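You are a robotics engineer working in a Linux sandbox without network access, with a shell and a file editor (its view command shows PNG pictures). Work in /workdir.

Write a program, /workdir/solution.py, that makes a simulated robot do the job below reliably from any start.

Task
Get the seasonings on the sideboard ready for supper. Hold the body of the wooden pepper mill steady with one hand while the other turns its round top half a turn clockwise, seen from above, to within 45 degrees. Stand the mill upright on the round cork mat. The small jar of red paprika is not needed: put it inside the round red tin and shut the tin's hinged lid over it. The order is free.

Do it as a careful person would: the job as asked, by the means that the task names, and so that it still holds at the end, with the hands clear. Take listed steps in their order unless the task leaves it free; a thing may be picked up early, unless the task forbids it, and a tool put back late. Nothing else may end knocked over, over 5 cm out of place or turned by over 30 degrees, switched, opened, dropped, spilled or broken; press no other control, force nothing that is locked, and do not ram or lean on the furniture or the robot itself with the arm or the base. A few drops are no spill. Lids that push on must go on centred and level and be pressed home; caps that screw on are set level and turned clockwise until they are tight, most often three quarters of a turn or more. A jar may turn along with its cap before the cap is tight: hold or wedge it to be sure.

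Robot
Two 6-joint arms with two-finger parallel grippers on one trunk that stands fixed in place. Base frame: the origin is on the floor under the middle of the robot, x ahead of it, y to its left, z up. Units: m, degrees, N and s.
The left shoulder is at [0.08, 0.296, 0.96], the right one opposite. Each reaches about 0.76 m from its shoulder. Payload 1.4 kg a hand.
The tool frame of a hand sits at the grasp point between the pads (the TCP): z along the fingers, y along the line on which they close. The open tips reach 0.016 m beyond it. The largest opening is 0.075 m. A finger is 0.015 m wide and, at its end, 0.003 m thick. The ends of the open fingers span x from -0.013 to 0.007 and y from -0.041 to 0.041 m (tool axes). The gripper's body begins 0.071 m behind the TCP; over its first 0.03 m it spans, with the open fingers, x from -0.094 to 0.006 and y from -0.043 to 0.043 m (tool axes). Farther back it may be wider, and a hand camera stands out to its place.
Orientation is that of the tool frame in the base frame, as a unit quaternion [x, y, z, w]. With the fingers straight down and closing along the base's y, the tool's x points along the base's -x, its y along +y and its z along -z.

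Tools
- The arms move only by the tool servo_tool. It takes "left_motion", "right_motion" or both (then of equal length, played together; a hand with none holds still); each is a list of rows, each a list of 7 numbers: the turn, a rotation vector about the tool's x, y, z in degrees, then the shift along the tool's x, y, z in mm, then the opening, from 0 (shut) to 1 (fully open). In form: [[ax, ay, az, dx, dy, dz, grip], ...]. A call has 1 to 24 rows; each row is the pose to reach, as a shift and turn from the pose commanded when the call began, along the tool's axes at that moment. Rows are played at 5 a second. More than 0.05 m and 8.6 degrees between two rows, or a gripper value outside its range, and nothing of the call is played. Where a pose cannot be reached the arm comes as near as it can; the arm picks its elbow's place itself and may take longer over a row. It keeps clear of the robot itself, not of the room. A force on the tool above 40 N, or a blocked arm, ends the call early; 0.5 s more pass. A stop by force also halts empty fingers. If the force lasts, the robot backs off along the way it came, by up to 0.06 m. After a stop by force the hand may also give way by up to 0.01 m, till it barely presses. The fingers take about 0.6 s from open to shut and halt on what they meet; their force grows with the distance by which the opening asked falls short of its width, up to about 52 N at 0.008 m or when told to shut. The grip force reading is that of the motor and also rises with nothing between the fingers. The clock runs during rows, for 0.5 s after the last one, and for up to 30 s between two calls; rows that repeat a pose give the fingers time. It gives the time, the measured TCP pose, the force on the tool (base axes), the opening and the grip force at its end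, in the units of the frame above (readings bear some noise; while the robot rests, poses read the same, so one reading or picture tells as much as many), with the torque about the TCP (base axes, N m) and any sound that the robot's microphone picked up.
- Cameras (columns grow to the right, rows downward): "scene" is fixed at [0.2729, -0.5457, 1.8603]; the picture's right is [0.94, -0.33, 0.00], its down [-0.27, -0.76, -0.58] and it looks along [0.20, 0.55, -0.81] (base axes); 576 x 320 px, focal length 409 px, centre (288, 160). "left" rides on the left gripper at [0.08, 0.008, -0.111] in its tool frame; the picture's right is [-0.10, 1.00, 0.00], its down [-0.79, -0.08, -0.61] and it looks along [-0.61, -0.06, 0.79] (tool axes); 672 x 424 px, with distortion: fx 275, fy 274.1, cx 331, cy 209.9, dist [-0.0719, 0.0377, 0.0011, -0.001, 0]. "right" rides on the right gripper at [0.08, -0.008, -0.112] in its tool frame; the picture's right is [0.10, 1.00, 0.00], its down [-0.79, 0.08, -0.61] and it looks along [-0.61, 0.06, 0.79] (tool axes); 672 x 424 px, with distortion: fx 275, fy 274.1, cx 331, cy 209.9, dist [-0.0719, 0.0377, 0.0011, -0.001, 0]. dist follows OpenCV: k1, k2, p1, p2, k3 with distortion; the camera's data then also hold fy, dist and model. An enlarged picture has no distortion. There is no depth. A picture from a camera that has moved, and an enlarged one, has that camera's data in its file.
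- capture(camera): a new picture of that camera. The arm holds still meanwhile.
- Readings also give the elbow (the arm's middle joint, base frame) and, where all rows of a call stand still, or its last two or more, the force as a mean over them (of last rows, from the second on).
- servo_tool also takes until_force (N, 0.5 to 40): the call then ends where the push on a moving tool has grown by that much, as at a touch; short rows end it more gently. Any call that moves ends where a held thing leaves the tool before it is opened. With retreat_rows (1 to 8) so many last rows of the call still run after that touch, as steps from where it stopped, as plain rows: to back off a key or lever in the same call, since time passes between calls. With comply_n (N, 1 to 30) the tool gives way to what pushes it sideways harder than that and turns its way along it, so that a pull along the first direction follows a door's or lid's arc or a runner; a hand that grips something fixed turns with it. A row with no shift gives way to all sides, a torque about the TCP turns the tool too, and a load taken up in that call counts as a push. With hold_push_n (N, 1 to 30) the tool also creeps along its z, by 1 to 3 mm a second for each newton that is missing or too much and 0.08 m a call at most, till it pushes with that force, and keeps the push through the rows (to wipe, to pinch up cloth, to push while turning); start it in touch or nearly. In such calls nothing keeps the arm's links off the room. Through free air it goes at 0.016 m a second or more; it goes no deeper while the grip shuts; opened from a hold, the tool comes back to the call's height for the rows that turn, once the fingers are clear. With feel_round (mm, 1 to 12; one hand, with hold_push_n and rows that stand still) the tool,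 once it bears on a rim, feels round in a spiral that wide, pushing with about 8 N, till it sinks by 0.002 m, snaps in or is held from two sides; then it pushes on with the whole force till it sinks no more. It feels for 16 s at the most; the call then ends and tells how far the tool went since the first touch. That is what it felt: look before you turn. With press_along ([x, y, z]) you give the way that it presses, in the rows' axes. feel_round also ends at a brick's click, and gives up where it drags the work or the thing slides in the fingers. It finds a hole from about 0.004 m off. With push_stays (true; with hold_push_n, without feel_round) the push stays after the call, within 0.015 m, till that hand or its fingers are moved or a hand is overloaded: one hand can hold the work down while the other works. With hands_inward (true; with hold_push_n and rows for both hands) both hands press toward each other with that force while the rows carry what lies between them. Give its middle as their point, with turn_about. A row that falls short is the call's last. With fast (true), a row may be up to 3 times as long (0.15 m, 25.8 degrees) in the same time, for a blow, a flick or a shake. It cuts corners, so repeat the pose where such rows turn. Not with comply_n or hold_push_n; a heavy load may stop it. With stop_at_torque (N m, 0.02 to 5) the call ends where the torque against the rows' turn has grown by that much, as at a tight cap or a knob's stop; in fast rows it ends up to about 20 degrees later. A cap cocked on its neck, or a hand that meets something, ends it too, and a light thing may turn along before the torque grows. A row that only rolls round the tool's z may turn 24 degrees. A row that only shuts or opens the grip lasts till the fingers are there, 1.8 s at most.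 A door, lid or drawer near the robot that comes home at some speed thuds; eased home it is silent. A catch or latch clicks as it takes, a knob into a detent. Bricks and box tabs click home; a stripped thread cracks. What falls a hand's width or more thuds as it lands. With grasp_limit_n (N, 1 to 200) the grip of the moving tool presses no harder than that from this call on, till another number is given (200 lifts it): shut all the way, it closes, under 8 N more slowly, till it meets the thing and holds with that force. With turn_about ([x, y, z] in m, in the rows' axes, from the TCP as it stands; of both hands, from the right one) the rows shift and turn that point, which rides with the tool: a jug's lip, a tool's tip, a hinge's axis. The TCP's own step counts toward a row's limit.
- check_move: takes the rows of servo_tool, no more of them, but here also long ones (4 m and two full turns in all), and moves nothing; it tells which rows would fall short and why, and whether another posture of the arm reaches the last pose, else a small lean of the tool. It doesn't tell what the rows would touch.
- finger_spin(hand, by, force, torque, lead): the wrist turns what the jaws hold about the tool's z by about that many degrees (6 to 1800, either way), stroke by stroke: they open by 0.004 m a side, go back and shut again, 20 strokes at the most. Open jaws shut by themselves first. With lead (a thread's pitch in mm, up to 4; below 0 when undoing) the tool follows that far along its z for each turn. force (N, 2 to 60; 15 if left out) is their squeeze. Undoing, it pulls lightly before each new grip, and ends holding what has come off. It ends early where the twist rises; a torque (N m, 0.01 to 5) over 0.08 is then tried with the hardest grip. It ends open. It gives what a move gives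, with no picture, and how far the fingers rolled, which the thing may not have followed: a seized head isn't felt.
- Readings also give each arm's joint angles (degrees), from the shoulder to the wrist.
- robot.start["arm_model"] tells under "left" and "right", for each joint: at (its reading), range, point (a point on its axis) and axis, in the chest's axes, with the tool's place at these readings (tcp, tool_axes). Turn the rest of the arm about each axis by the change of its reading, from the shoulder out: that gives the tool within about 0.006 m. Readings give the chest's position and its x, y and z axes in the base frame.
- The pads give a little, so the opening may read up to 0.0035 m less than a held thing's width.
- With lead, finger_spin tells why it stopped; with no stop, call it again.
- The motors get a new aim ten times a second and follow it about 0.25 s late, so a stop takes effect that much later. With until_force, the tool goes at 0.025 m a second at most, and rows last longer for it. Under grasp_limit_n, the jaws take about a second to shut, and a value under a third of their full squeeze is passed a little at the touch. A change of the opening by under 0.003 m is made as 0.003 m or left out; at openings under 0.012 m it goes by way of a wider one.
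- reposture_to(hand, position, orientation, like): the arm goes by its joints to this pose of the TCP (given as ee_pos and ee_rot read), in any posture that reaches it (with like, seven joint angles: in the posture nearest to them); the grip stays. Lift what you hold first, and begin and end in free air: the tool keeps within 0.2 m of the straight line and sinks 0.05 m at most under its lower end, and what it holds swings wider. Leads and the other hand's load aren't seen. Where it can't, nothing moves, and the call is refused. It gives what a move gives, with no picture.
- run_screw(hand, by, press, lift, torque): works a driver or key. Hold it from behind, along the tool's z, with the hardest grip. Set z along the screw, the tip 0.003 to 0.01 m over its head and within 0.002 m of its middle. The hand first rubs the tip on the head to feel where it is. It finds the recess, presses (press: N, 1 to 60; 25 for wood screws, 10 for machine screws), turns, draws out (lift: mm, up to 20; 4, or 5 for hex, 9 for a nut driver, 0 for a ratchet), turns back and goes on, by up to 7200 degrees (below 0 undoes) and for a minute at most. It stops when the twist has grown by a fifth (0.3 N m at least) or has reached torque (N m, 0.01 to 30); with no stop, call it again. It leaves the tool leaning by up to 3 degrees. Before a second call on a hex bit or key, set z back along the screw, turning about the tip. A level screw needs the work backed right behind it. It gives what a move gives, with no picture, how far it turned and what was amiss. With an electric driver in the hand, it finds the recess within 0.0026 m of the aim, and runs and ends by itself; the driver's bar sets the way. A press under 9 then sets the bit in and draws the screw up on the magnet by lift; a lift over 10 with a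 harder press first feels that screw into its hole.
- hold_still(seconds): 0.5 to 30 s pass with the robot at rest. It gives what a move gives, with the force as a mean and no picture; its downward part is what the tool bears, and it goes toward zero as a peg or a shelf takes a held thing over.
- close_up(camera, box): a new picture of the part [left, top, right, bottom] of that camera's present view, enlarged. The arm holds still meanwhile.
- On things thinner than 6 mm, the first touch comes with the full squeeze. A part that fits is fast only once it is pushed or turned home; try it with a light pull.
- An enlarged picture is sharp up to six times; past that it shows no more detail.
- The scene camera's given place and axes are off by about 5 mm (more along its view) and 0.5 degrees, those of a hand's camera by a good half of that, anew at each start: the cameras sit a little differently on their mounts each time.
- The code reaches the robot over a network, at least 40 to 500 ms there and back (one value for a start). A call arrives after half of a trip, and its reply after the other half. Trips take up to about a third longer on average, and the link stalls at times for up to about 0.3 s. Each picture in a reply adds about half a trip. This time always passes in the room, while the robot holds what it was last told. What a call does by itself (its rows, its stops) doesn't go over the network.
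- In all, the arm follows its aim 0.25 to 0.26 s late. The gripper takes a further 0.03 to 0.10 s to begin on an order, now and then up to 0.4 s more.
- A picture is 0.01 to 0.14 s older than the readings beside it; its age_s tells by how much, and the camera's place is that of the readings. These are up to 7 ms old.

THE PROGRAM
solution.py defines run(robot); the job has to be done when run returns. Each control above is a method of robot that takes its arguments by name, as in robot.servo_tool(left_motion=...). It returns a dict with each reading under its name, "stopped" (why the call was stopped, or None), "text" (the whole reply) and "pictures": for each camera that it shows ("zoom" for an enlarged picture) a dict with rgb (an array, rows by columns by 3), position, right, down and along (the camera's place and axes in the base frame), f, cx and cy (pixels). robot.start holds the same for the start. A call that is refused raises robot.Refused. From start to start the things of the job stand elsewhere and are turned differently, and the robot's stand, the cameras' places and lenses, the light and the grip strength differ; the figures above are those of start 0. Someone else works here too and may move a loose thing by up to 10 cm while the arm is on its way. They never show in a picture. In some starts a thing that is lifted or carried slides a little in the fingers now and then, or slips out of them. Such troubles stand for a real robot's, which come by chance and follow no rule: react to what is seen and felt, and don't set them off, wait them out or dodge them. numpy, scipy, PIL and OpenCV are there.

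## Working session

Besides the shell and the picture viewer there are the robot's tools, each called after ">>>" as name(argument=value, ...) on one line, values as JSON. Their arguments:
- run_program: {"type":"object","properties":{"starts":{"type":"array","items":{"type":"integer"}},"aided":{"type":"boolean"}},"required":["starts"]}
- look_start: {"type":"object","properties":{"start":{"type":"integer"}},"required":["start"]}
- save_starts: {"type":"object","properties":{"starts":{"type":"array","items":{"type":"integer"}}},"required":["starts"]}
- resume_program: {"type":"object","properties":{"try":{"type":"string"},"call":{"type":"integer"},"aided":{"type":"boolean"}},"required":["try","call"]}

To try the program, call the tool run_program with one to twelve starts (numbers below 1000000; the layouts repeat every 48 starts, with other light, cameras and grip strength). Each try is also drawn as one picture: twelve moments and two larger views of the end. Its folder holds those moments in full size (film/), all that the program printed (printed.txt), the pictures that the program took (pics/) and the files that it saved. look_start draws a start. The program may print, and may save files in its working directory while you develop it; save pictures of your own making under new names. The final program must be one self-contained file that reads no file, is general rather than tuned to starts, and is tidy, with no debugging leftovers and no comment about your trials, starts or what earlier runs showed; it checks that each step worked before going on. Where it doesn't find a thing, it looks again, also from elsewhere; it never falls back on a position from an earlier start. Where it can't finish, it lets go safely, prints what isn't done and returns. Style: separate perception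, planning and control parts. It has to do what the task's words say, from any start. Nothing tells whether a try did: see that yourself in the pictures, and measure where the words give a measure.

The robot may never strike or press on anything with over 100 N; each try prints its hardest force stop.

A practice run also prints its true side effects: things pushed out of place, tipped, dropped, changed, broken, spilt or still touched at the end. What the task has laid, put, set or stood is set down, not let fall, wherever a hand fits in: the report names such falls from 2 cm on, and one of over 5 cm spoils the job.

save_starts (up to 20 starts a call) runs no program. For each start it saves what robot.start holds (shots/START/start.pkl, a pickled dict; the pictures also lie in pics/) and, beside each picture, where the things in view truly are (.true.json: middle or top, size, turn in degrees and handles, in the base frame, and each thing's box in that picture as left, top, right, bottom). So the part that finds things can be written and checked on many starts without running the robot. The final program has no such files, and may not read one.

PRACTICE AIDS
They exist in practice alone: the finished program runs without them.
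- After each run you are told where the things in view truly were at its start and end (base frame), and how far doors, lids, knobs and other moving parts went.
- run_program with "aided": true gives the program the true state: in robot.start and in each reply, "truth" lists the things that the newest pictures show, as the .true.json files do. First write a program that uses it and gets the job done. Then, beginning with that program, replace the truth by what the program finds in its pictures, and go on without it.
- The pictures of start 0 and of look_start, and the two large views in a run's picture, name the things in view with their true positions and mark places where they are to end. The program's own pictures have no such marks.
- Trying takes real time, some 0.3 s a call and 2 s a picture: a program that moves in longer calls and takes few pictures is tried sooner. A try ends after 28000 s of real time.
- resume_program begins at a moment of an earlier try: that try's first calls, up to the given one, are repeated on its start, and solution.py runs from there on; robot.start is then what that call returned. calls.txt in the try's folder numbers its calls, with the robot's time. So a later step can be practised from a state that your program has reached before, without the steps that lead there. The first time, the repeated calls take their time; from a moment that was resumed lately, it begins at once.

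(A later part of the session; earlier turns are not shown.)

```bash
cd /workdir; ls; wc -l src/*.py dev/hooks.py; cat src/00_head.py src/05_things.py
```

```text
dev
pics
runs
shots
solution.py
src
start0
   90 src/00_head.py
  151 src/05_things.py
  547 src/10_perception.py
  421 src/20_planning.py
   87 src/30_control.py
  269 src/40_task.py
   62 dev/hooks.py
 1627 total
"""Seasonings for supper: paprika into the tin, lid shut, mill top turned, mill onto the mat.

The file has five parts: the things of the job, perception, planning, control and the job itself.
Lengths are in metres and angles in radians; poses are 4 x 4 matrices in the base frame.
"""
import copy
from dataclasses import dataclass, replace

import cv2
import numpy as np
from scipy.spatial.transform import Rotation

DEG = np.pi / 180
UP = np.array([0.0, 0.0, 1.0])


def pose(position, rotation=np.eye(3)):
    """Pose matrices from positions and rotation matrices, broadcast against each other."""
    position, rotation = np.asarray(position, float), np.asarray(rotation, float)
    out = np.zeros(np.broadcast_shapes(position.shape[:-1], rotation.shape[:-2]) + (4, 4))
    out[..., :3, :3], out[..., :3, 3], out[..., 3, 3] = rotation, position, 1.0
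    return out


def inverse(frame):
    back = np.swapaxes(frame[..., :3, :3], -1, -2)
    return pose(-np.einsum("...ij,...j->...i", back, frame[..., :3, 3]), back)


def apply(frame, points):
    """Points (n x 3) carried by one pose or by a stack of poses."""
    return np.asarray(points) @ np.swapaxes(frame[..., :3, :3], -1, -2) + frame[..., None, :3, 3]


def spin(axis, angle):
    """Rotation matrices about the x (0), y (1) or z (2) axis."""
    angle = np.asarray(angle, float)
    out = np.zeros(angle.shape + (3, 3))
    i, j = (axis + 1) % 3, (axis + 2) % 3
    out[..., axis, axis] = 1.0
    out[..., i, i] = out[..., j, j] = np.cos(angle)
    out[..., j, i], out[..., i, j] = np.sin(angle), -np.sin(angle)
    return out


def turn(vector):
    return Rotation.from_rotvec(vector).as_matrix()


def turn_vector(rotation):
    return Rotation.from_matrix(rotation).as_rotvec()


def nudge(steps):
    """Poses from rows of six: a shift and a rotation vector."""
    return pose(steps[..., :3], turn(steps[..., 3:].reshape(-1, 3)).reshape(steps.shape[:-1] + (3, 3)))


def twist(frame):
    return np.concatenate([frame[..., :3, 3], turn_vector(frame[..., :3, :3])], -1)


def heading(azimuth):
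    """Level unit vectors at these azimuths."""
    return np.stack([np.cos(azimuth), np.sin(azimuth), np.zeros_like(azimuth)], -1)


def shifted(frame, shift):
    return pose(frame[..., :3, 3] + shift, frame[..., :3, :3])


def unit(vectors):
    return vectors / np.maximum(np.linalg.norm(vectors, axis=-1, keepdims=True), 1e-12)


def search(judge, low, high, first=600, rounds=14, brood=120, seeds=()):
    """Evolutionary search in a box. judge maps rows of parameters to (scores, margins)."""
    rng = np.random.default_rng(0)
    low, high = np.asarray(low, float), np.asarray(high, float)
    trials = np.vstack([*seeds, rng.uniform(low, high, (first, len(low)))])
    scores, rooms = judge(trials)
    for step in range(rounds):
        best = np.argsort(-scores)[:brood // (4 + step) + 2]
        spread = (high - low) * 0.2 * 0.82 ** step * (rng.random((brood, len(low))) < 0.6)
        young = np.clip(trials[rng.choice(best, brood)] + spread * rng.normal(size=spread.shape), low, high)
        trials, (scores, rooms) = np.vstack([trials[best], young]), (
            np.r_[old[best], new] for old, new in zip((scores, rooms), judge(young)))
    return trials[scores.argmax()], rooms[scores.argmax()]


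# ======================================================================================
# The things of the job and the robot's build
# ======================================================================================

TOP, APRON = 0.93, 0.07  # height of the sideboard's top, and its thickness

# Outlines of the round things as (radius, height), from the middle of the foot to the middle of the top.
OUTLINES = {name: np.array(points) / 1000 for name, points in {
    "mill": [(0, 0), (25.5, 0), (28.5, 4), (28.8, 12), (28, 18), (23.4, 29), (19.7, 40), (19.9, 46), (21.5, 54),
             (25, 66), (19.8, 67), (25.5, 80), (22.2, 92.5), (18.5, 96.5), (11, 99.5), (5.2, 100.5), (5, 106),
             (0, 106)],
    "jar": [(0, 0), (18.8, 0), (20.6, 3), (20.6, 57), (18.5, 60), (19.8, 60.5), (19.8, 74), (18, 75), (0, 75)],
    "mat": [(0, 0), (89, 0), (90, 2), (90, 12), (88, 14), (0, 14)],
    "tin": [(0, 0), (67, 0), (70, 3), (70, 100), (0, 100)],
    "lid": [(0, 0), (70.8, 0), (70.8, 7), (40, 10.5), (0, 12)],
}.items()}
RADIUS = {name: outline[:, 0].max() for name, outline in OUTLINES.items()}
HEIGHT = {name: outline[:, 1].max() for name, outline in OUTLINES.items()}
GRIP_HEIGHT = {"mill": 0.042, "jar": 0.060}  # where they are grasped to be carried
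JAR_CAP = 0.060  # height at which the jar's wooden cap begins
MILL_HEAD = 0.081  # height at which the mill's top is widest
TIN_WALL, TIN_FLOOR = 0.003, 0.009
HINGE = np.array([0.073, 0.0, 0.101])  # in the tin's frame, whose x points at the hinge
KNOB = np.array([-0.031, 0.0, 0.023])  # in the lid's frame
LID_OPEN = 105 * DEG


def lid_frame(tin, angle):
    """Pose of the middle of the lid's underside at these opening angles."""
    return tin @ pose(HINGE, spin(1, angle)) @ pose([-HINGE[0], 0.0, 0.0])


@dataclass
class Edge:
    """The front edge of the sideboard's top."""

    front: float  # its distance from the robot's middle
    facing: float  # azimuth from it towards the back

    def depth(self, points):
        return (points * heading(self.facing)).sum(-1) - self.front

    def points(self, along, depth=0.0):
        """Points of the top's plane, so far to the left and so far behind the edge."""
        along, ahead = (np.asarray(each)[..., None] for each in (along, self.front + depth))
        return ahead * heading(self.facing) + along * heading(self.facing + np.pi / 2) + TOP * UP


WIDEST = 0.075  # opening of the jaws
LEVEL_TOOL = np.array([[0.0, 0.0, 1.0], [0.0, 1.0, 0.0], [-1.0, 0.0, 0.0]])  # fingers ahead, camera below


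def tool_pose(stance):
    """Tool poses from stances: x, y, z, then the fingers' azimuth, their dip and the roll about them."""
    stance = np.asarray(stance, float)
    return pose(stance[..., :3],
                spin(2, stance[..., 3]) @ spin(1, stance[..., 4]) @ spin(0, stance[..., 5]) @ LEVEL_TOOL)


def stance_of(frame):
    axes = frame[..., :3, :3] @ LEVEL_TOOL.T
    dip = np.arcsin(np.clip(-axes[..., 2, 0], -1, 1))
    upright = dip > 80 * DEG  # azimuth and roll are one and the same here, so the roll is taken as none
    azimuth = np.where(upright, np.arctan2(-axes[..., 0, 1], axes[..., 1, 1]),
                       np.arctan2(axes[..., 1, 0], axes[..., 0, 0]))
    rest = spin(2, -azimuth) @ axes
    angles = [azimuth, np.arctan2(-rest[..., 2, 0], rest[..., 0, 0]), np.arctan2(-rest[..., 1, 2], rest[..., 1, 1])]
    return np.concatenate([frame[..., :3, 3], np.stack(angles, -1)], -1)


def _finger_balls():
    """Balls (x, y, z, radius) that fill the triangular finger on the +y side of shut jaws."""
    balls = []
    for z, back in [(13, -3), (6, -11), (-2, -19), (-11, -27), (-21, -36), (-32, -45), (-43, -54), (-54, -68),
                    (-64, -92)]:
        radius = np.clip(1.8 + 0.125 * (16 - z), 0, 11)
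        count = int(np.clip(np.ceil((7 - back) / (3 * radius)), 2, 4))
        balls += [(x, radius, z, radius) for x in np.linspace(7 - radius, back + radius, count)]
    return np.array(balls) / 1000


class Arm:
    """Kinematics and bulk of one arm. Joints: yaw, shoulder, elbow, wrist dip, wrist yaw, roll."""

    SHOULDER, UPPER, FORE, WRIST, TOOL = 0.02, 0.264, np.array([0.245, 0, 0.06]), 0.074, np.array([0.1663, 0, -0.044])
    LOW = np.array([-140, -88, 14, -88, -88, -118]) * DEG
    HIGH = np.array([140, 118, 175, 88, 88, 118]) * DEG
    FINGER = _finger_balls()
    # Convex groups of balls: the link that carries them (6 is the tool), then x, y, z and radius in mm.
    BULK = [(link, np.array(balls) / 1000) for link, balls in [
        (6, [(x, y, -84, 17) for x in (-9, -44, -79) for y in (-28, 0, 28)]),
        (6, [(-44, 0, z, 31) for z in (-110, -135, -160, -180)]),
        (6, [(x, 0, -122, 8) for x in (0, 15, 30, 45, 60)] + [(82, 0, -119, 18)]),
        (3, [(74, 0, 62, 38), (40, 0, 45, 30), (0, 0, 0, 42)]),
        (2, [(x, 0, 60, 32) for x in (50, 95, 140, 185, 225)]),
        (1, [(0, 0, z, 42) for z in (66, 132, 198, 264)])]]
    CAMERA_GROUP = 4  # the place of the camera's stalk among the groups, after the two fingers

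    def __init__(self, name, start):
        self.name, self.side = name, 1 if name == "left" else -1
        points = np.array(start["arm_model"][name]["point"]) + start["chest position"]
        self.base = np.array([points[0, 0], points[0, 1], points[1, 2]])
        self.offsets = np.zeros(6)  # true minus read joint angles, as far as they are known

    def read_joints(self, reply):
        yaw, shoulder, _, elbow, dip, swing, roll = np.array(reply[self.name + "_joint angles"]) * DEG
        return np.array([-self.side * yaw, shoulder, elbow, dip, self.side * (swing - np.pi / 2), -self.side * roll])

    def links(self, joints):
        """Poses of the six links and of the tool."""
        joints = np.moveaxis(np.asarray(joints), -1, 0)
        frames = [pose(self.base, spin(2, joints[0]))]
        for shift, axis, angle in [([self.SHOULDER, 0, 0], 1, joints[1]), (self.UPPER * UP, 1, joints[2] - np.pi / 2),
                                   (self.FORE, 1, joints[3]), ([self.WRIST, 0, 0], 2, joints[4]),
                                   (np.zeros(3), 0, joints[5])]:
            frames.append(frames[-1] @ pose(shift, spin(axis, angle)))
        return frames + [frames[-1] @ pose(self.TOOL, LEVEL_TOOL)]

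    def tool(self, joints):
        return self.links(joints)[-1]

    def solve(self, tool):
        """Joint angles for tool poses, and the slack: about how far the tool is from the limits of its reach."""
        axes = tool[..., :3, :3] @ LEVEL_TOOL.T
        wrist = tool[..., :3, 3] - axes @ self.TOOL - self.base
        yaw = np.arctan2(wrist[..., 1], wrist[..., 0])
        axes = spin(2, -yaw) @ axes
        dip = np.arctan2(-axes[..., 2, 0], axes[..., 0, 0])
        out = np.hypot(wrist[..., 0], wrist[..., 1]) - self.SHOULDER - self.WRIST * np.cos(dip)
        up = wrist[..., 2] + self.WRIST * np.sin(dip)
        span, fore, kink = np.hypot(out, up), np.linalg.norm(self.FORE), np.arctan2(self.FORE[2], self.FORE[0])
        bend = np.arccos(np.clip((span ** 2 - self.UPPER ** 2 - fore ** 2) / (2 * self.UPPER * fore), -1, 1))
        shoulder = np.arctan2(out, up) - np.arctan2(fore * np.sin(bend), self.UPPER + fore * np.cos(bend))
        joints = np.stack([yaw, shoulder, bend + kink, dip - shoulder - bend - kink + np.pi / 2,
                           np.arcsin(np.clip(axes[..., 1, 0], -1, 1)), np.arctan2(-axes[..., 1, 2], axes[..., 1, 1])], -1)
        room = np.minimum(joints - self.offsets - self.LOW, self.HIGH - joints + self.offsets).min(-1)
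        return joints, np.minimum(self.UPPER + fore - span, 0.15 * room + np.where(bend > 0.1, 0, 1))

    def groups(self, joints, opening):
        """The arm's bulk as convex groups of balls (centres, radii); the two fingers come first."""
        links = self.links(joints)
        aside = links[6][..., None, :3, 1] * np.asarray(opening)[..., None, None] / 2
        fingers = [(apply(links[6], self.FINGER[:, :3] * [1, side, 1]) + side * aside, self.FINGER[:, 3])
                   for side in (1, -1)]
        return fingers + [(apply(links[link], balls[:, :3]), balls[:, 3]) for link, balls in self.BULK]

    def balls(self, joints, opening):
        centres, radii = zip(*self.groups(joints, opening))
        return np.concatenate(centres, -2), np.concatenate(radii)
```

```bash
cd /workdir; cat src/10_perception.py
```

```text
# ======================================================================================
# Perception
# ======================================================================================

RED, WOOD = range(2)
# How well a picture must bear out a thing's contour at a new place; at its known place a fifth less will do.
CONVINCING = {"tin": 0.68, "lid": 0.6, "mat": 0.7, "mill": 0.66, "jar": 0.48}


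def ramp(values, low, high):
    return np.clip((values - low) / (high - low), 0, 1)


def sample(image, pixels):
    """Interpolated values of an image at pixel positions; zero outside."""
    flat = pixels.reshape(-1, 2).astype(np.float32)
    grid = np.pad(flat, ((0, 512 - len(flat) % 512), (0, 0))).reshape(-1, 512, 2)
    values = cv2.remap(image, grid, None, cv2.INTER_LINEAR).reshape((-1,) + image.shape[2:])
    return values[:len(flat)].reshape(pixels.shape[:-1] + image.shape[2:])


class Picture:
    """An undistorted, white-balanced picture with maps of how red and how wood-coloured each pixel is."""

    def __init__(self, camera, data):
        self.camera = camera
        self.focal = np.array([data["f"], data.get("fy", data["f"])])
        self.centre = np.array([data["cx"], data["cy"]]) - 0.5
        axes = Rotation.from_matrix(np.c_[data["right"], data["down"], data["along"]])
        self.given = pose(data["position"], axes.as_matrix())
        rgb = data["rgb"].astype(np.float32)
        if "dist" in data:
            lens = np.array([[self.focal[0], 0, self.centre[0]], [0, self.focal[1], self.centre[1]], [0, 0, 1]])
            rgb = cv2.undistort(rgb, lens, np.asarray(data["dist"]))
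        self.size = np.array(rgb.shape[1::-1])
        patches = cv2.resize(rgb, None, fx=0.25, fy=0.25, interpolation=cv2.INTER_AREA).reshape(-1, 3) + 1
        patches = patches[patches.mean(1) >= np.percentile(patches.mean(1), 40)]
        tint = 1 - patches.min(1) / patches.max(1) + (patches.max(1) > 250)
        white = np.median(patches[tint <= np.percentile(tint, 60)], 0)
        self.rgb = rgb * (white.mean() / white)
        hue, saturation, value = cv2.split(cv2.cvtColor(cv2.GaussianBlur(self.rgb, (0, 0), 0.7), cv2.COLOR_RGB2HSV))
        hue, lit = (hue + 180) % 360 - 180, ramp(value, 8, 25)
        red = lit * ramp(saturation, 0.25, 0.45) * ramp(hue, -25, -12) * ramp(hue, 19, 12)
        wood = lit * ramp(saturation, 0.2, 0.38) * ramp(hue, 12, 19) * ramp(hue, 62, 50)
        self.colours = np.dstack([red, wood]).astype(np.float32)

    def project(self, camera, points):
        """Pixel positions of points for a pose of the camera; points behind it land far outside."""
        local = apply(inverse(camera), points)
        return np.clip(local[..., :2] / np.maximum(local[..., 2:], 1e-3) * self.focal + self.centre, -3e3, 3e3)

    def inside(self, pixels, border):
        return np.all((pixels > border) & (pixels < self.size - 1 - border), -1)

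    def stencil(self, camera, bodies):
        """A mask of the pixels covered by convex bodies, each given by points."""
        mask = np.zeros(self.size[::-1], np.uint8)
        for points in bodies:
            if apply(inverse(camera), points)[:, 2].max() > 0.01:
                corners = np.round(self.project(camera, points) * 8).astype(np.int32)
                cv2.fillConvexPoly(mask, cv2.convexHull(corners), 1, shift=3)
        return mask


class Shape:
    """A round thing's surface, sampled so that its contour from any side comes quickly."""

    def __init__(self, name):
        self.name, outline = name, OUTLINES[name]
        self.step = 0.0015 if RADIUS[name] < 0.05 else 0.003
        runs = np.diff(outline, axis=0)
        normals = unit(np.c_[runs[:, 1], -runs[:, 0]])
        walls, rims = [], []
        for k, (corner, run, normal) in enumerate(zip(outline, runs, normals)):
            count = max(1, round(np.linalg.norm(run) / self.step))
            if abs(normal[0]) > 1e-3:
                walls += [[*(corner + run * (i + 0.5) / count), *normal] for i in range(count)]
            if k and runs[k - 1, 0] * run[1] > runs[k - 1, 1] * run[0]:
                angles = np.arange(0, 2 * np.pi, self.step / corner[0])
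                rims += [[*corner, angle, *normals[k - 1], *normal] for angle in angles]
        self.walls, self.rims = np.array(walls).T, np.array(rims).T
        ring = heading(np.arange(32) * np.pi / 16)
        rings = [radius * ring + height * UP for radius, height in outline]
        self.slices = np.array([np.r_[lower, upper] for lower, upper in zip(rings, rings[1:])])

    def contour(self, picture, camera, frame, spacing=4):
        """Points of the contour some pixels apart, its outward normals in the picture, and the colours inside it."""
        eye = apply(inverse(frame), camera[None, :3, 3])[0]
        range_, facing = max(np.hypot(*eye[:2]), 1e-6), np.arctan2(eye[1], eye[0])
        radius, height, out, up = self.walls
        cosine = (radius + up / out * (height - eye[2])) / range_
        radius, height, out, up, cosine = (np.tile(row[abs(cosine) < 1], 2)[:, None]
                                           for row in (radius, height, out, up, cosine))
        sides = heading(facing + np.arccos(cosine[:, 0]) * np.repeat([1, -1], len(cosine) // 2))
        radii, heights, angle, out0, up0, out1, up1 = self.rims
        across, above = range_ * np.cos(angle - facing) - radii, eye[2] - heights
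        keep = (across * out0 + above * up0 > 0) != (across * out1 + above * up1 > 0)
        round_ = heading(angle[keep])
        points = np.r_[radius * sides + height * UP, radii[keep, None] * round_ + heights[keep, None] * UP]
        outward = np.r_[out * sides + up * UP, (out0 + out1)[keep, None] * round_ + (up0 + up1)[keep, None] * UP]
        normals = np.cross(np.r_[out * UP - up * sides, np.cross(UP, round_)], points - eye)
        normals *= np.sign((normals * outward).sum(1))[:, None]
        stride = max(1.0, spacing * np.linalg.norm(eye) / picture.focal[0] / self.step)
        pick = np.arange(0, len(points), stride).astype(int)
        points, normals = points[pick], unit((normals[pick] @ frame[:3, :3].T @ camera[:3, :3])[:, :2])
        colours = np.full(len(points), WOOD if self.name in ("mill", "mat") else RED)
        if self.name == "jar":
            colours[points[:, 2] > JAR_CAP] = WOOD
        return apply(frame, points), normals, colours


SHAPES = {name: Shape(name) for name in OUTLINES}
BALL = unit(np.array([(x, y, z) for x in (-1, 0, 1) for y in (-1, 0, 1) for z in (-1, 0, 1) if x or y or z], float))


def colour_at(maps, pixels, colours):
    return np.choose(colours, np.moveaxis(sample(maps, pixels), -1, 0))


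def contrast(maps, pixels, normals, colours, reach):
    """How much more of its own colour lies just inside each point of a contour than just outside."""
    return colour_at(maps, pixels - reach * normals, colours) - colour_at(maps, pixels + reach * normals, colours)


def find_edges(picture, pixels, normals, colours, reach):
    """The likeliest edge within reach along each normal: its place, and how clear it is from 0 to 1."""
    steps = np.arange(-reach - 3, reach + 3.1, 0.5)
    lines = pixels[:, None] + steps[:, None] * normals[:, None]
    rgb = sum(sample(picture.rgb, lines + side * normals[:, None, ::-1] * [1, -1]) for side in (-1, 0, 1)) / 3
    own = colour_at(picture.colours, lines, colours[:, None])
    change = rgb[:, 8:-4] - rgb[:, 4:-8]
    grey = change.mean(-1, keepdims=True)
    slope = np.sqrt(((change - grey) ** 2 + 0.07 * grey ** 2).sum(-1)) / (rgb.mean((1, 2))[:, None] + 30)
    merit = slope * (0.1 + own[:, :-12]) * (1.4 - own[:, 12:]) * np.exp(-0.5 * (steps[6:-6] / reach) ** 2)
    rows, best = np.arange(len(pixels))[:, None], merit.argmax(1)
    for _ in range(4):
        best = np.clip(best, 1, slope.shape[1] - 2)
        before, peak, after = slope[rows, best[:, None] + [-1, 0, 1]].T
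        offset = steps[6:-6][best] + 0.5 * np.clip((before - after) / np.minimum(2 * (before - 2 * peak + after), -1e-9),
                                                   -1, 1)
        best = best + np.argmax([before, peak, after], 0) - 1
    return pixels + offset[:, None] * normals, np.minimum(merit.max(1) / 0.08, 1)


def spreads(shift, angle):
    """Six standard deviations from millimetres and degrees."""
    return np.r_[np.broadcast_to(shift, 3) / 1000, np.broadcast_to(angle, 3) * DEG]


class Belief:
    """Where the things, the cameras and the hands truly are: a Kalman filter fed with contours.

    An arm is off by its joints' offsets and by a shift, measured at the pose that it starts in, which both last,
    and by a sway, which changes as it moves.
    """

    PARTS = ["scene", *OUTLINES,
             *(f"{side} {part}" for side in ("left", "right") for part in ("joints", "shift", "sway", "mount"))]
    SWAY = spreads(1.3, 0.25)
    STANDING, HELD = spreads([30, 30, 0.3], [0, 0, 15]), spreads([4, 0.7, 4], [0.7, 5, 0.7])

    def __init__(self, arms, start):
        self.arms = arms  # kept as they truly are, for planning
        self.models = copy.deepcopy(arms)  # as the readings have them
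        self.slot = {part: slice(6 * k, 6 * k + 6) for k, part in enumerate(self.PARTS)}
        self.mean, self.covariance = np.zeros(6 * len(self.PARTS)), np.zeros((6 * len(self.PARTS),) * 2)
        self.anchors = {}  # thing: (the hand that holds it or a fixed pose, its pose seen from there)
        self.joints, self.tools, self.openings = {}, {}, {}  # each arm's latest readings
        self.reset("scene", spreads([5, 5, 10], 0.6))
        for side in arms:
            self.reset(side + " joints", np.array([0.5, 0.5, 0.5, 3.5, 2.5, 3]) * DEG)
            self.reset(side + " shift", spreads([4, 4, 2.5], 0))
            self.reset(side + " mount", spreads([2, 2, 3.5], 0.35))
            self.reset(side + " sway", self.SWAY)
        self.set_lid(LID_OPEN, 2 * DEG)
        self.note(start)
        self.first_joints = dict(self.joints)

    def copy(self):
        other = copy.copy(self)
        other.mean, other.covariance, other.anchors = self.mean.copy(), self.covariance.copy(), dict(self.anchors)
        return other

    def adopt(self, other):
        self.mean, self.covariance, self.anchors = other.mean, other.covariance, other.anchors
        for side, arm in self.arms.items():
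            arm.offsets = self.mean[self.slot[side + " joints"]].copy()
            arm.base = self.models[side].base + self._shift(side, self.mean)

    def reset(self, part, deviations, keep=0.0):
        """Forgets what is known of a part, all of it or all but a share."""
        slot = self.slot[part]
        self.mean[slot] *= keep
        self.covariance[slot, :] *= keep
        self.covariance[:, slot] *= keep
        self.covariance[slot, slot] += np.diag((1 - keep ** 2) * deviations ** 2)

    def loosen(self, part, deviations):
        self.covariance[self.slot[part], self.slot[part]] += np.diag(deviations ** 2)

    def note(self, reply):
        """Takes in the arms' readings."""
        for side, arm in self.arms.items():
            joints = arm.read_joints(reply)
            moved = np.linalg.norm(joints - self.joints.get(side, joints))
            self.reset(side + " sway", self.SWAY, keep=np.exp(-moved / 0.5))
            self.loosen(side + " joints", np.full(6, 0.06 * DEG * np.sqrt(moved)))
            self.joints[side], self.openings[side] = joints, reply[side + "_width"]
            self.tools[side] = pose(reply[side + "_ee_pos"], Rotation.from_quat(reply[side + "_ee_rot"]).as_matrix())

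    def set_lid(self, angle, deviation):
        self.reset("lid", np.r_[deviation, np.zeros(5)])
        self.mean[self.slot["lid"].start] = angle

    def set_standing(self, name, frame, deviations=STANDING):
        self.anchors[name] = pose(frame[:3, 3]), pose(np.zeros(3), frame[:3, :3])
        self.reset(name, deviations)

    def set_held(self, name, side):
        """The jaws have shut on a thing, which centres it between them."""
        grip = inverse(self.tool(side)) @ self.frames()[name]
        grip = pose(np.zeros(3), spin(0, np.arctan(grip[1, 2] / grip[2, 2]) * (abs(grip[2, 2]) > 0.3))) @ grip
        grip[1, 3] -= (grip[:3, 3] + GRIP_HEIGHT[name] * grip[:3, 2])[1]
        self.anchors[name] = side, grip
        self.reset(name, self.HELD)

    def holder(self, name):
        parent = self.anchors.get(name, (None,))[0]
        return parent if isinstance(parent, str) else None

    def load(self, side):
        """What a hand holds and its pose in the hand, or None."""
        for name in self.anchors:
            if self.holder(name) == side:
                return name, nudge(self.mean[self.slot[name]]) @ self.anchors[name][1]
        return None

    def place(self, name):
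        return self.frames()[name][:3, 3]

    @property
    def lid_angle(self):
        return self.mean[self.slot["lid"].start]

    def _shift(self, side, state):
        model, first = self.models[side], self.first_joints[side]
        drift = model.tool(first + state[..., self.slot[side + " joints"]]) - model.tool(first)
        return state[..., self.slot[side + " shift"]][..., :3] - drift[..., :3, 3]

    def error(self, side, joints, state=None):
        """The motion that takes a hand from where it is read at these joint angles to where it is."""
        state, model = self.mean if state is None else state, self.models[side]
        tool = shifted(model.tool(joints + state[..., self.slot[side + " joints"]]), self._shift(side, state))
        return tool @ nudge(state[..., self.slot[side + " sway"]]) @ inverse(model.tool(joints))

    def tool(self, side, state=None):
        return self.error(side, self.joints[side], state) @ self.tools[side]

    def bulk(self, side):
        arm = self.arms[side]
        return arm.groups(self.joints[side] + arm.offsets, self.openings[side])

    def camera(self, picture, state=None):
        state, side = self.mean if state is None else state, picture.camera
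        if side == "scene":
            return picture.given @ nudge(state[..., self.slot["scene"]])
        return self.error(side, self.joints[side], state) @ picture.given @ nudge(state[..., self.slot[side + " mount"]])

    def frames(self, state=None):
        state = self.mean if state is None else state
        frames = {name: (self.tool(parent, state) if isinstance(parent, str) else parent)
                  @ nudge(state[..., self.slot[name]]) @ local for name, (parent, local) in self.anchors.items()}
        if "tin" in frames:
            frames["lid"] = lid_frame(frames["tin"], state[..., self.slot["lid"].start])
        return frames


@dataclass
class Fit:
    """The outcome of matching the belief to one picture."""

    belief: Belief
    surprise: float  # squared size of the belief's change, in standard deviations
    quality: dict  # thing: how well the picture bears out the part of its contour that is in view
    visible: dict  # thing: that part's share

    def shows(self, name, new=False):
        return (self.surprise < 50 and self.visible.get(name, 0) > (0.4 if new else 0.25)
< truncated lines 289-305 >
...     picture.stencil(camera, [points])))
        if edge is not None and camera[2, 3] < TOP + 0.003:
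            line = edge.points(np.linspace(-0.7, 0.7, 57))
            line = line[apply(inverse(camera), line)[:, 2] > 0.005]
            self.screens.append((0.0, picture.stencil(camera, [np.r_[line + 0.003 * UP, line - 0.03 * UP]] * len(line[:1]))))

    def screen(self, distance):
        mask = np.zeros(self.picture.size[::-1], np.uint8)
        for near, cover in self.screens:
            if near < distance:
                mask |= cover
        return mask

    def contours(self, belief, state, names, border):
        """Per thing, the part of its contour that is in view (points, normals, colours) and that part's share."""
        picture, camera, frames = self.picture, belief.camera(self.picture, state), belief.frames(state)
        distance = {name: np.linalg.norm(frame[:3, 3] + HEIGHT[name] / 2 * frame[:3, 2] - camera[:3, 3])
                    for name, frame in frames.items()}
        covered, parts, shares = np.zeros(picture.size[::-1], np.uint8), {}, {}
        for name in sorted(frames, key=lambda each: distance[each] + (each == "mat")):
            own = picture.stencil(camera, apply(frames[name], SHAPES[name].slices))
            if name in names:
                points, normals, colours = SHAPES[name].contour(picture, camera, frames[name])
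                pixels = picture.project(camera, points)
                outer = sample(own, pixels + 2.5 * normals) == 0
                hidden = covered | self.screen(distance[name])
                keep = outer & picture.inside(pixels, border) & (apply(inverse(camera), points)[:, 2] > 0.02) & (
                    sample(hidden, pixels + 2 * normals) + sample(hidden, pixels - 2 * normals) == 0)
                if keep.sum() >= 6:
                    parts[name], shares[name] = (points[keep], normals[keep], colours[keep]), keep.sum() / outer.sum()
            covered |= own
        return parts, shares

    def flow(self, belief, state, parts, root):
        """The contour points' pixels, and how they move with each column of the covariance's root."""
        states = state + np.r_[np.zeros((1, len(state))), 1e-3 * root.T]
        cameras, frames = belief.camera(self.picture, states), belief.frames(states)
        pixels = np.concatenate([self.picture.project(inverse(frames[name]) @ cameras,
                                                      apply(inverse(frames[name][0]), points))
                                 for name, (points, _, _) in parts.items()], 1)
        return pixels[0], np.moveaxis(pixels[1:] - pixels[0], 0, -1) / 1e-3

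    def align(self, belief, names, root):
        """A rough match by colours alone, for when the belief is many pixels off."""
        parts, _ = self.contours(belief, belief.mean, names, -30)
        if not parts:
            return np.zeros(root.shape[1])
        pixels, flow = self.flow(belief, belief.mean, parts, root)
        normals, colours = (np.concatenate(column) for column in list(zip(*parts.values()))[1:])
        weights = np.concatenate([np.full(len(points), len(points) ** -0.5) for points, _, _ in parts.values()])
        _, sizes, axes = np.linalg.svd(flow.reshape(-1, root.shape[1]) / np.sqrt(len(pixels)), full_matrices=False)
        axes = axes[:8][sizes[:8] > 1.0]
        if sizes[0] < 2.5:
            return np.zeros(root.shape[1])
        flow, reach = flow @ axes.T, np.clip(sizes[0] / 4, 3, 6)
        maps = cv2.GaussianBlur(self.picture.colours, (0, 0), reach / 2)

        def judge(rows):
            moved = pixels + np.einsum("pak,nk->npa", flow, rows)
            match = contrast(maps, moved, normals, colours, reach) * self.picture.inside(moved, reach + 2)
            score = match @ weights / weights.sum() - 0.008 * (rows ** 2).sum(1)
            return score, score

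        seeds = np.random.default_rng(0).normal(0, 1.3, (int(min(8 * sizes[0] ** 2, 3000)), len(axes)))
        bound = np.full(len(axes), 3.5)
        return search(judge, -bound, bound, first=1, rounds=16, brood=100, seeds=[seeds, 0 * bound])[0] @ axes

    def fit(self, belief, names, rough=True):
        """The belief's update by the contours of these things."""
        values, vectors = np.linalg.eigh(belief.covariance)
        root = (vectors * np.sqrt(np.maximum(values, 0)))[:, values > 1e-13]
        steps = self.align(belief, names, root) if rough else np.zeros(root.shape[1])
        for reach in (8, 5, 3, 2, 2):
            state = belief.mean + root @ steps
            parts, shares = self.contours(belief, state, names, reach + 4)
            if not parts:
                return Fit(belief, 0.0, {}, {})
            points, normals, colours = (np.concatenate(column) for column in zip(*parts.values()))
            pixels, flow = self.flow(belief, state, parts, root)
            edges, clear = find_edges(self.picture, pixels, normals, colours, reach)
            slopes = np.einsum("pak,pa->pk", flow, normals)
            gaps = ((edges - pixels) * normals).sum(1) + slopes @ steps
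            scale = self.picture.focal[0] / np.linalg.norm(points - belief.camera(self.picture, state)[:3, 3], axis=1)
            noise = np.hypot(0.6, 0.0005 * scale)
            for _ in range(4):
                misses = (gaps - slopes @ steps) / np.maximum(noise, reach / 3)
                weights = clear / (1 + misses ** 2) ** 2 / (2 * noise) ** 2
                information = slopes.T @ (weights[:, None] * slopes) + np.eye(len(steps))
                steps = np.linalg.solve(information, slopes.T @ (weights * gaps))
        borne = (clear * (abs(gaps - slopes @ steps) < 1.3 * noise)
                 + contrast(self.picture.colours, pixels, normals, colours, np.maximum(2.5, 0.003 * scale)[:, None])) / 2
        owners = np.repeat(list(parts), [len(part[0]) for part in parts.values()])
        after = belief.copy()
        after.mean, after.covariance = belief.mean + root @ steps, root @ np.linalg.solve(information, root.T)
        return Fit(after, steps @ steps, {name: borne[owners == name].mean() for name in parts}, shares)

    def places(self, belief, name, others, edge):
        """The likeliest poses of a thing standing on the sideboard, judged by the colours that others leave over."""
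        picture, camera, frames = self.picture, belief.camera(self.picture), belief.frames()
        taken = picture.stencil(camera, [body for other in others for body in apply(frames[other], SHAPES[other].slices)])
        free = picture.colours * (1 - cv2.dilate(taken, np.ones((3, 3), np.uint8)))[..., None]
        blurred = {reach: cv2.GaussianBlur(free, (0, 0), reach / 2) for reach in (2, 4, 8)}
        grid = np.stack(np.meshgrid(*[np.arange(-5.5, 6) * 0.005] * 2, [0.0]), -1).reshape(-1, 3)

        def scores(part, frame):
            scale = picture.focal[0] / np.linalg.norm(frame[:3, 3] - camera[:3, 3])
            reach = min(blurred, key=lambda each: abs(each - 0.005 * scale))
            points, normals, colours = SHAPES[part].contour(picture, camera, frame, 0.2 * RADIUS[part] * scale)
            pixels = picture.project(camera, points + grid[:, None])
            match = contrast(blurred[reach], pixels, normals, colours, reach) * picture.inside(pixels, reach + 2)
            return match.sum(1) / max(len(points), 1)

        tiles = np.array([(x, y, TOP) for x in np.arange(0.33, 0.85, 0.06) for y in np.arange(-0.6, 0.7, 0.06)])
        tiles = tiles[picture.inside(picture.project(camera, tiles + HEIGHT[name] / 2 * UP), -60)
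                      & (np.linalg.norm(tiles - camera[:3, 3], axis=1) > RADIUS[name] + 0.05)]
        if edge is not None:
            tiles = tiles[abs(edge.depth(tiles) - 0.15) < 0.19]
        if not len(tiles):
            return []
        spots = (tiles[:, None] + grid).reshape(-1, 3)
        merit = np.concatenate([scores(name, pose(tile)) for tile in tiles])
        found = []
        while merit.max() > 0.12 and len(found) < 4:
            spot = spots[merit.argmax()]
            found.append((merit.max(), pose(spot)))
            merit[np.linalg.norm(spots - spot, axis=1) < RADIUS[name]] = 0
        if name == "tin":
            azimuths, bodies, found = np.arange(36) * 10 * DEG, found, []
            for _, body in bodies:
                lids = lid_frame(pose(body[:3, 3], spin(2, azimuths)), belief.lid_angle)
                merit = scores("tin", body) + 0.7 * np.array([scores("lid", lid) for lid in lids])
                for _ in range(3):
                    way, shift = np.unravel_index(merit.argmax(), merit.shape)
                    found.append((merit.max(), pose(body[:3, 3] + grid[shift], spin(2, azimuths[way]))))
                    merit[np.cos(azimuths - azimuths[way]) > 0.8] = -1
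        return [frame for _, frame in sorted(found, key=lambda each: -each[0])[:5]]

    def lid_angles(self, belief):
        """The lid's opening angles, the likeliest first."""
        picture, camera, angles = self.picture, belief.camera(self.picture), np.arange(0, 106, 5) * DEG
        maps, merit = cv2.GaussianBlur(picture.colours, (0, 0), 1.5), []
        for lid in lid_frame(belief.frames()["tin"], angles):
            points, normals, colours = SHAPES["lid"].contour(picture, camera, lid)
            merit.append(contrast(maps, picture.project(camera, points), normals, colours, 3).mean())
        return angles[np.argsort(merit)[::-1]]

    def edge_merit(self, belief, edges):
        """How clearly the picture shows the upper and the lower border of the sideboard's apron at these edges."""
        picture, camera = self.picture, belief.camera(self.picture)
        hidden = self.screen(np.inf) | picture.stencil(camera, [body for name, frame in belief.frames().items()
                                                                for body in apply(frame, SHAPES[name].slices)])
        free = cv2.erode(np.pad(1 - hidden[8:-8, 8:-8], 8), np.ones((7, 7), np.uint8))
        shade = np.log(cv2.GaussianBlur(picture.rgb[..., 2], (0, 0), 1.0) + 20)
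        merit, along = 0.0, np.arange(-0.45, 0.6, 0.015)
        for drop, step in ((0.0, 0.05), (APRON, 0.2)):
            lines = picture.project(camera, Edge(edges[:, :1], edges[:, 1:]).points(along) - drop * UP)
            normals = unit(np.gradient(lines, axis=1))[..., ::-1] * [1, -1]
            change = abs(sample(shade, lines + 1.5 * normals) - sample(shade, lines - 1.5 * normals))
            shown = sample(free, lines) * ((drop == 0) | (edges[:, :1] > camera[0, 3] + 0.03))
            merit += (np.tanh(change / step) * shown).sum(1) / (shown.sum(1) + 10)
        return merit


class Sight:
    """Takes pictures and keeps the belief up to date with them."""

    def __init__(self, robot, belief):
        self.robot, self.belief, self.edge = robot, belief, None
        self.scene = Picture("scene", robot.start["pictures"]["scene"])
        self.mounts = {side: inverse(belief.tools[side]) @ Picture(side, robot.start["pictures"][side]).given
                       for side in belief.arms}
        self.edges = np.stack(np.meshgrid(np.arange(0.3, 0.65, 0.002), np.arange(-6, 6.1, 0.5) * DEG), -1).reshape(-1, 2)
        self.edge_merits = {}
        self.matcher = None  # of the latest picture

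    def look(self, camera, *wanted):
        """Takes a picture and tells which things it shows; the wanted ones are searched for all over it."""
        picture = Picture(camera, self.robot.capture(camera=camera)["pictures"][camera])
        if camera in self.mounts:
            self.belief.tools[camera] = picture.given @ inverse(self.mounts[camera])
        return self.interpret(picture, wanted)

    def look_closely(self, point, *wanted):
        """The same with the scene camera's enlarged picture of what lies round a point."""
        scale = self.scene.focal[0] / np.linalg.norm(point - self.scene.given[:3, 3])
        half = np.minimum(0.18 * scale / self.scene.size[1], 0.5) * self.scene.size
        middle = np.clip(self.scene.project(self.scene.given, point[None])[0], half, self.scene.size - half)
        reply = self.robot.close_up(camera="scene", box=np.r_[middle - half, middle + half].tolist())
        return self.interpret(Picture("scene", reply["pictures"]["zoom"]), wanted)

    def interpret(self, picture, wanted):
        belief = self.belief
        self.matcher = Matcher(picture, belief, self.edge)
        for name in belief.anchors:
            belief.loosen(name, Belief.HELD if belief.holder(name) else spreads([0.4, 0.4, 0], 0))
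        fit = self.matcher.fit(belief, belief.frames())
        seen = {name for name in fit.visible if fit.shows(name)}
        missing = {name for name, share in fit.visible.items() if share > 0.45} - seen
        if seen:
            belief.adopt((fit if len(seen) == len(fit.visible) else self.matcher.fit(belief, seen)).belief)
        if "tin" in seen and "lid" not in seen and "lid" in (*missing, *wanted):
            seen |= self._find_lid()
        if "lid" in missing - seen or "tin" not in seen:
            seen -= {"tin", "lid"}
        for name in ("tin", "mat", "mill", "jar"):
            if name not in seen and not belief.holder(name) and (name in (*missing, *wanted) or name == "tin" and "lid" in (
                    *missing, *wanted)):
                seen |= self._find(name, seen)
        return seen

    def _adopt_best(self, trials, names):
        fits = [fit for fit in (self.matcher.fit(trial, names, rough=False) for trial in trials)
                if all(fit.shows(name, new=True) for name in names)]
        if not fits:
            return set()
        self.belief.adopt(max(fits, key=lambda fit: sum((fit.quality[name] - 0.4) * fit.visible[name]
                                                        for name in names)).belief)
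        return names

    def _find(self, name, seen):
        trials = []
        for frame in self.matcher.places(self.belief, name, seen, self.edge):
            trials.append(self.belief.copy())
            trials[-1].set_standing(name, frame)
        return self._adopt_best(trials, {"tin", "lid"} if name == "tin" else {name})

    def _find_lid(self):
        trials = []
        for angle in self.matcher.lid_angles(self.belief)[:3]:
            trials.append(self.belief.copy())
            trials[-1].set_lid(angle, 5 * DEG)
        return self._adopt_best(trials, {"lid"})

    def weigh_edge(self):
        """Lets the latest picture, in place of its camera's earlier one, have a say in where the front edge is."""
        camera = self.matcher.picture.camera
        self.edge_merits[camera] = self.matcher.edge_merit(self.belief, self.edges) * (0.5 if camera == "scene" else 1)
        merit = sum(self.edge_merits.values())
        for parent, _ in self.belief.anchors.values():
            merit = merit - (abs(Edge(*self.edges.T).depth(parent[:3, 3]) - 0.15) > 0.15)
        self.edge = Edge(*self.edges[merit.argmax()])
```

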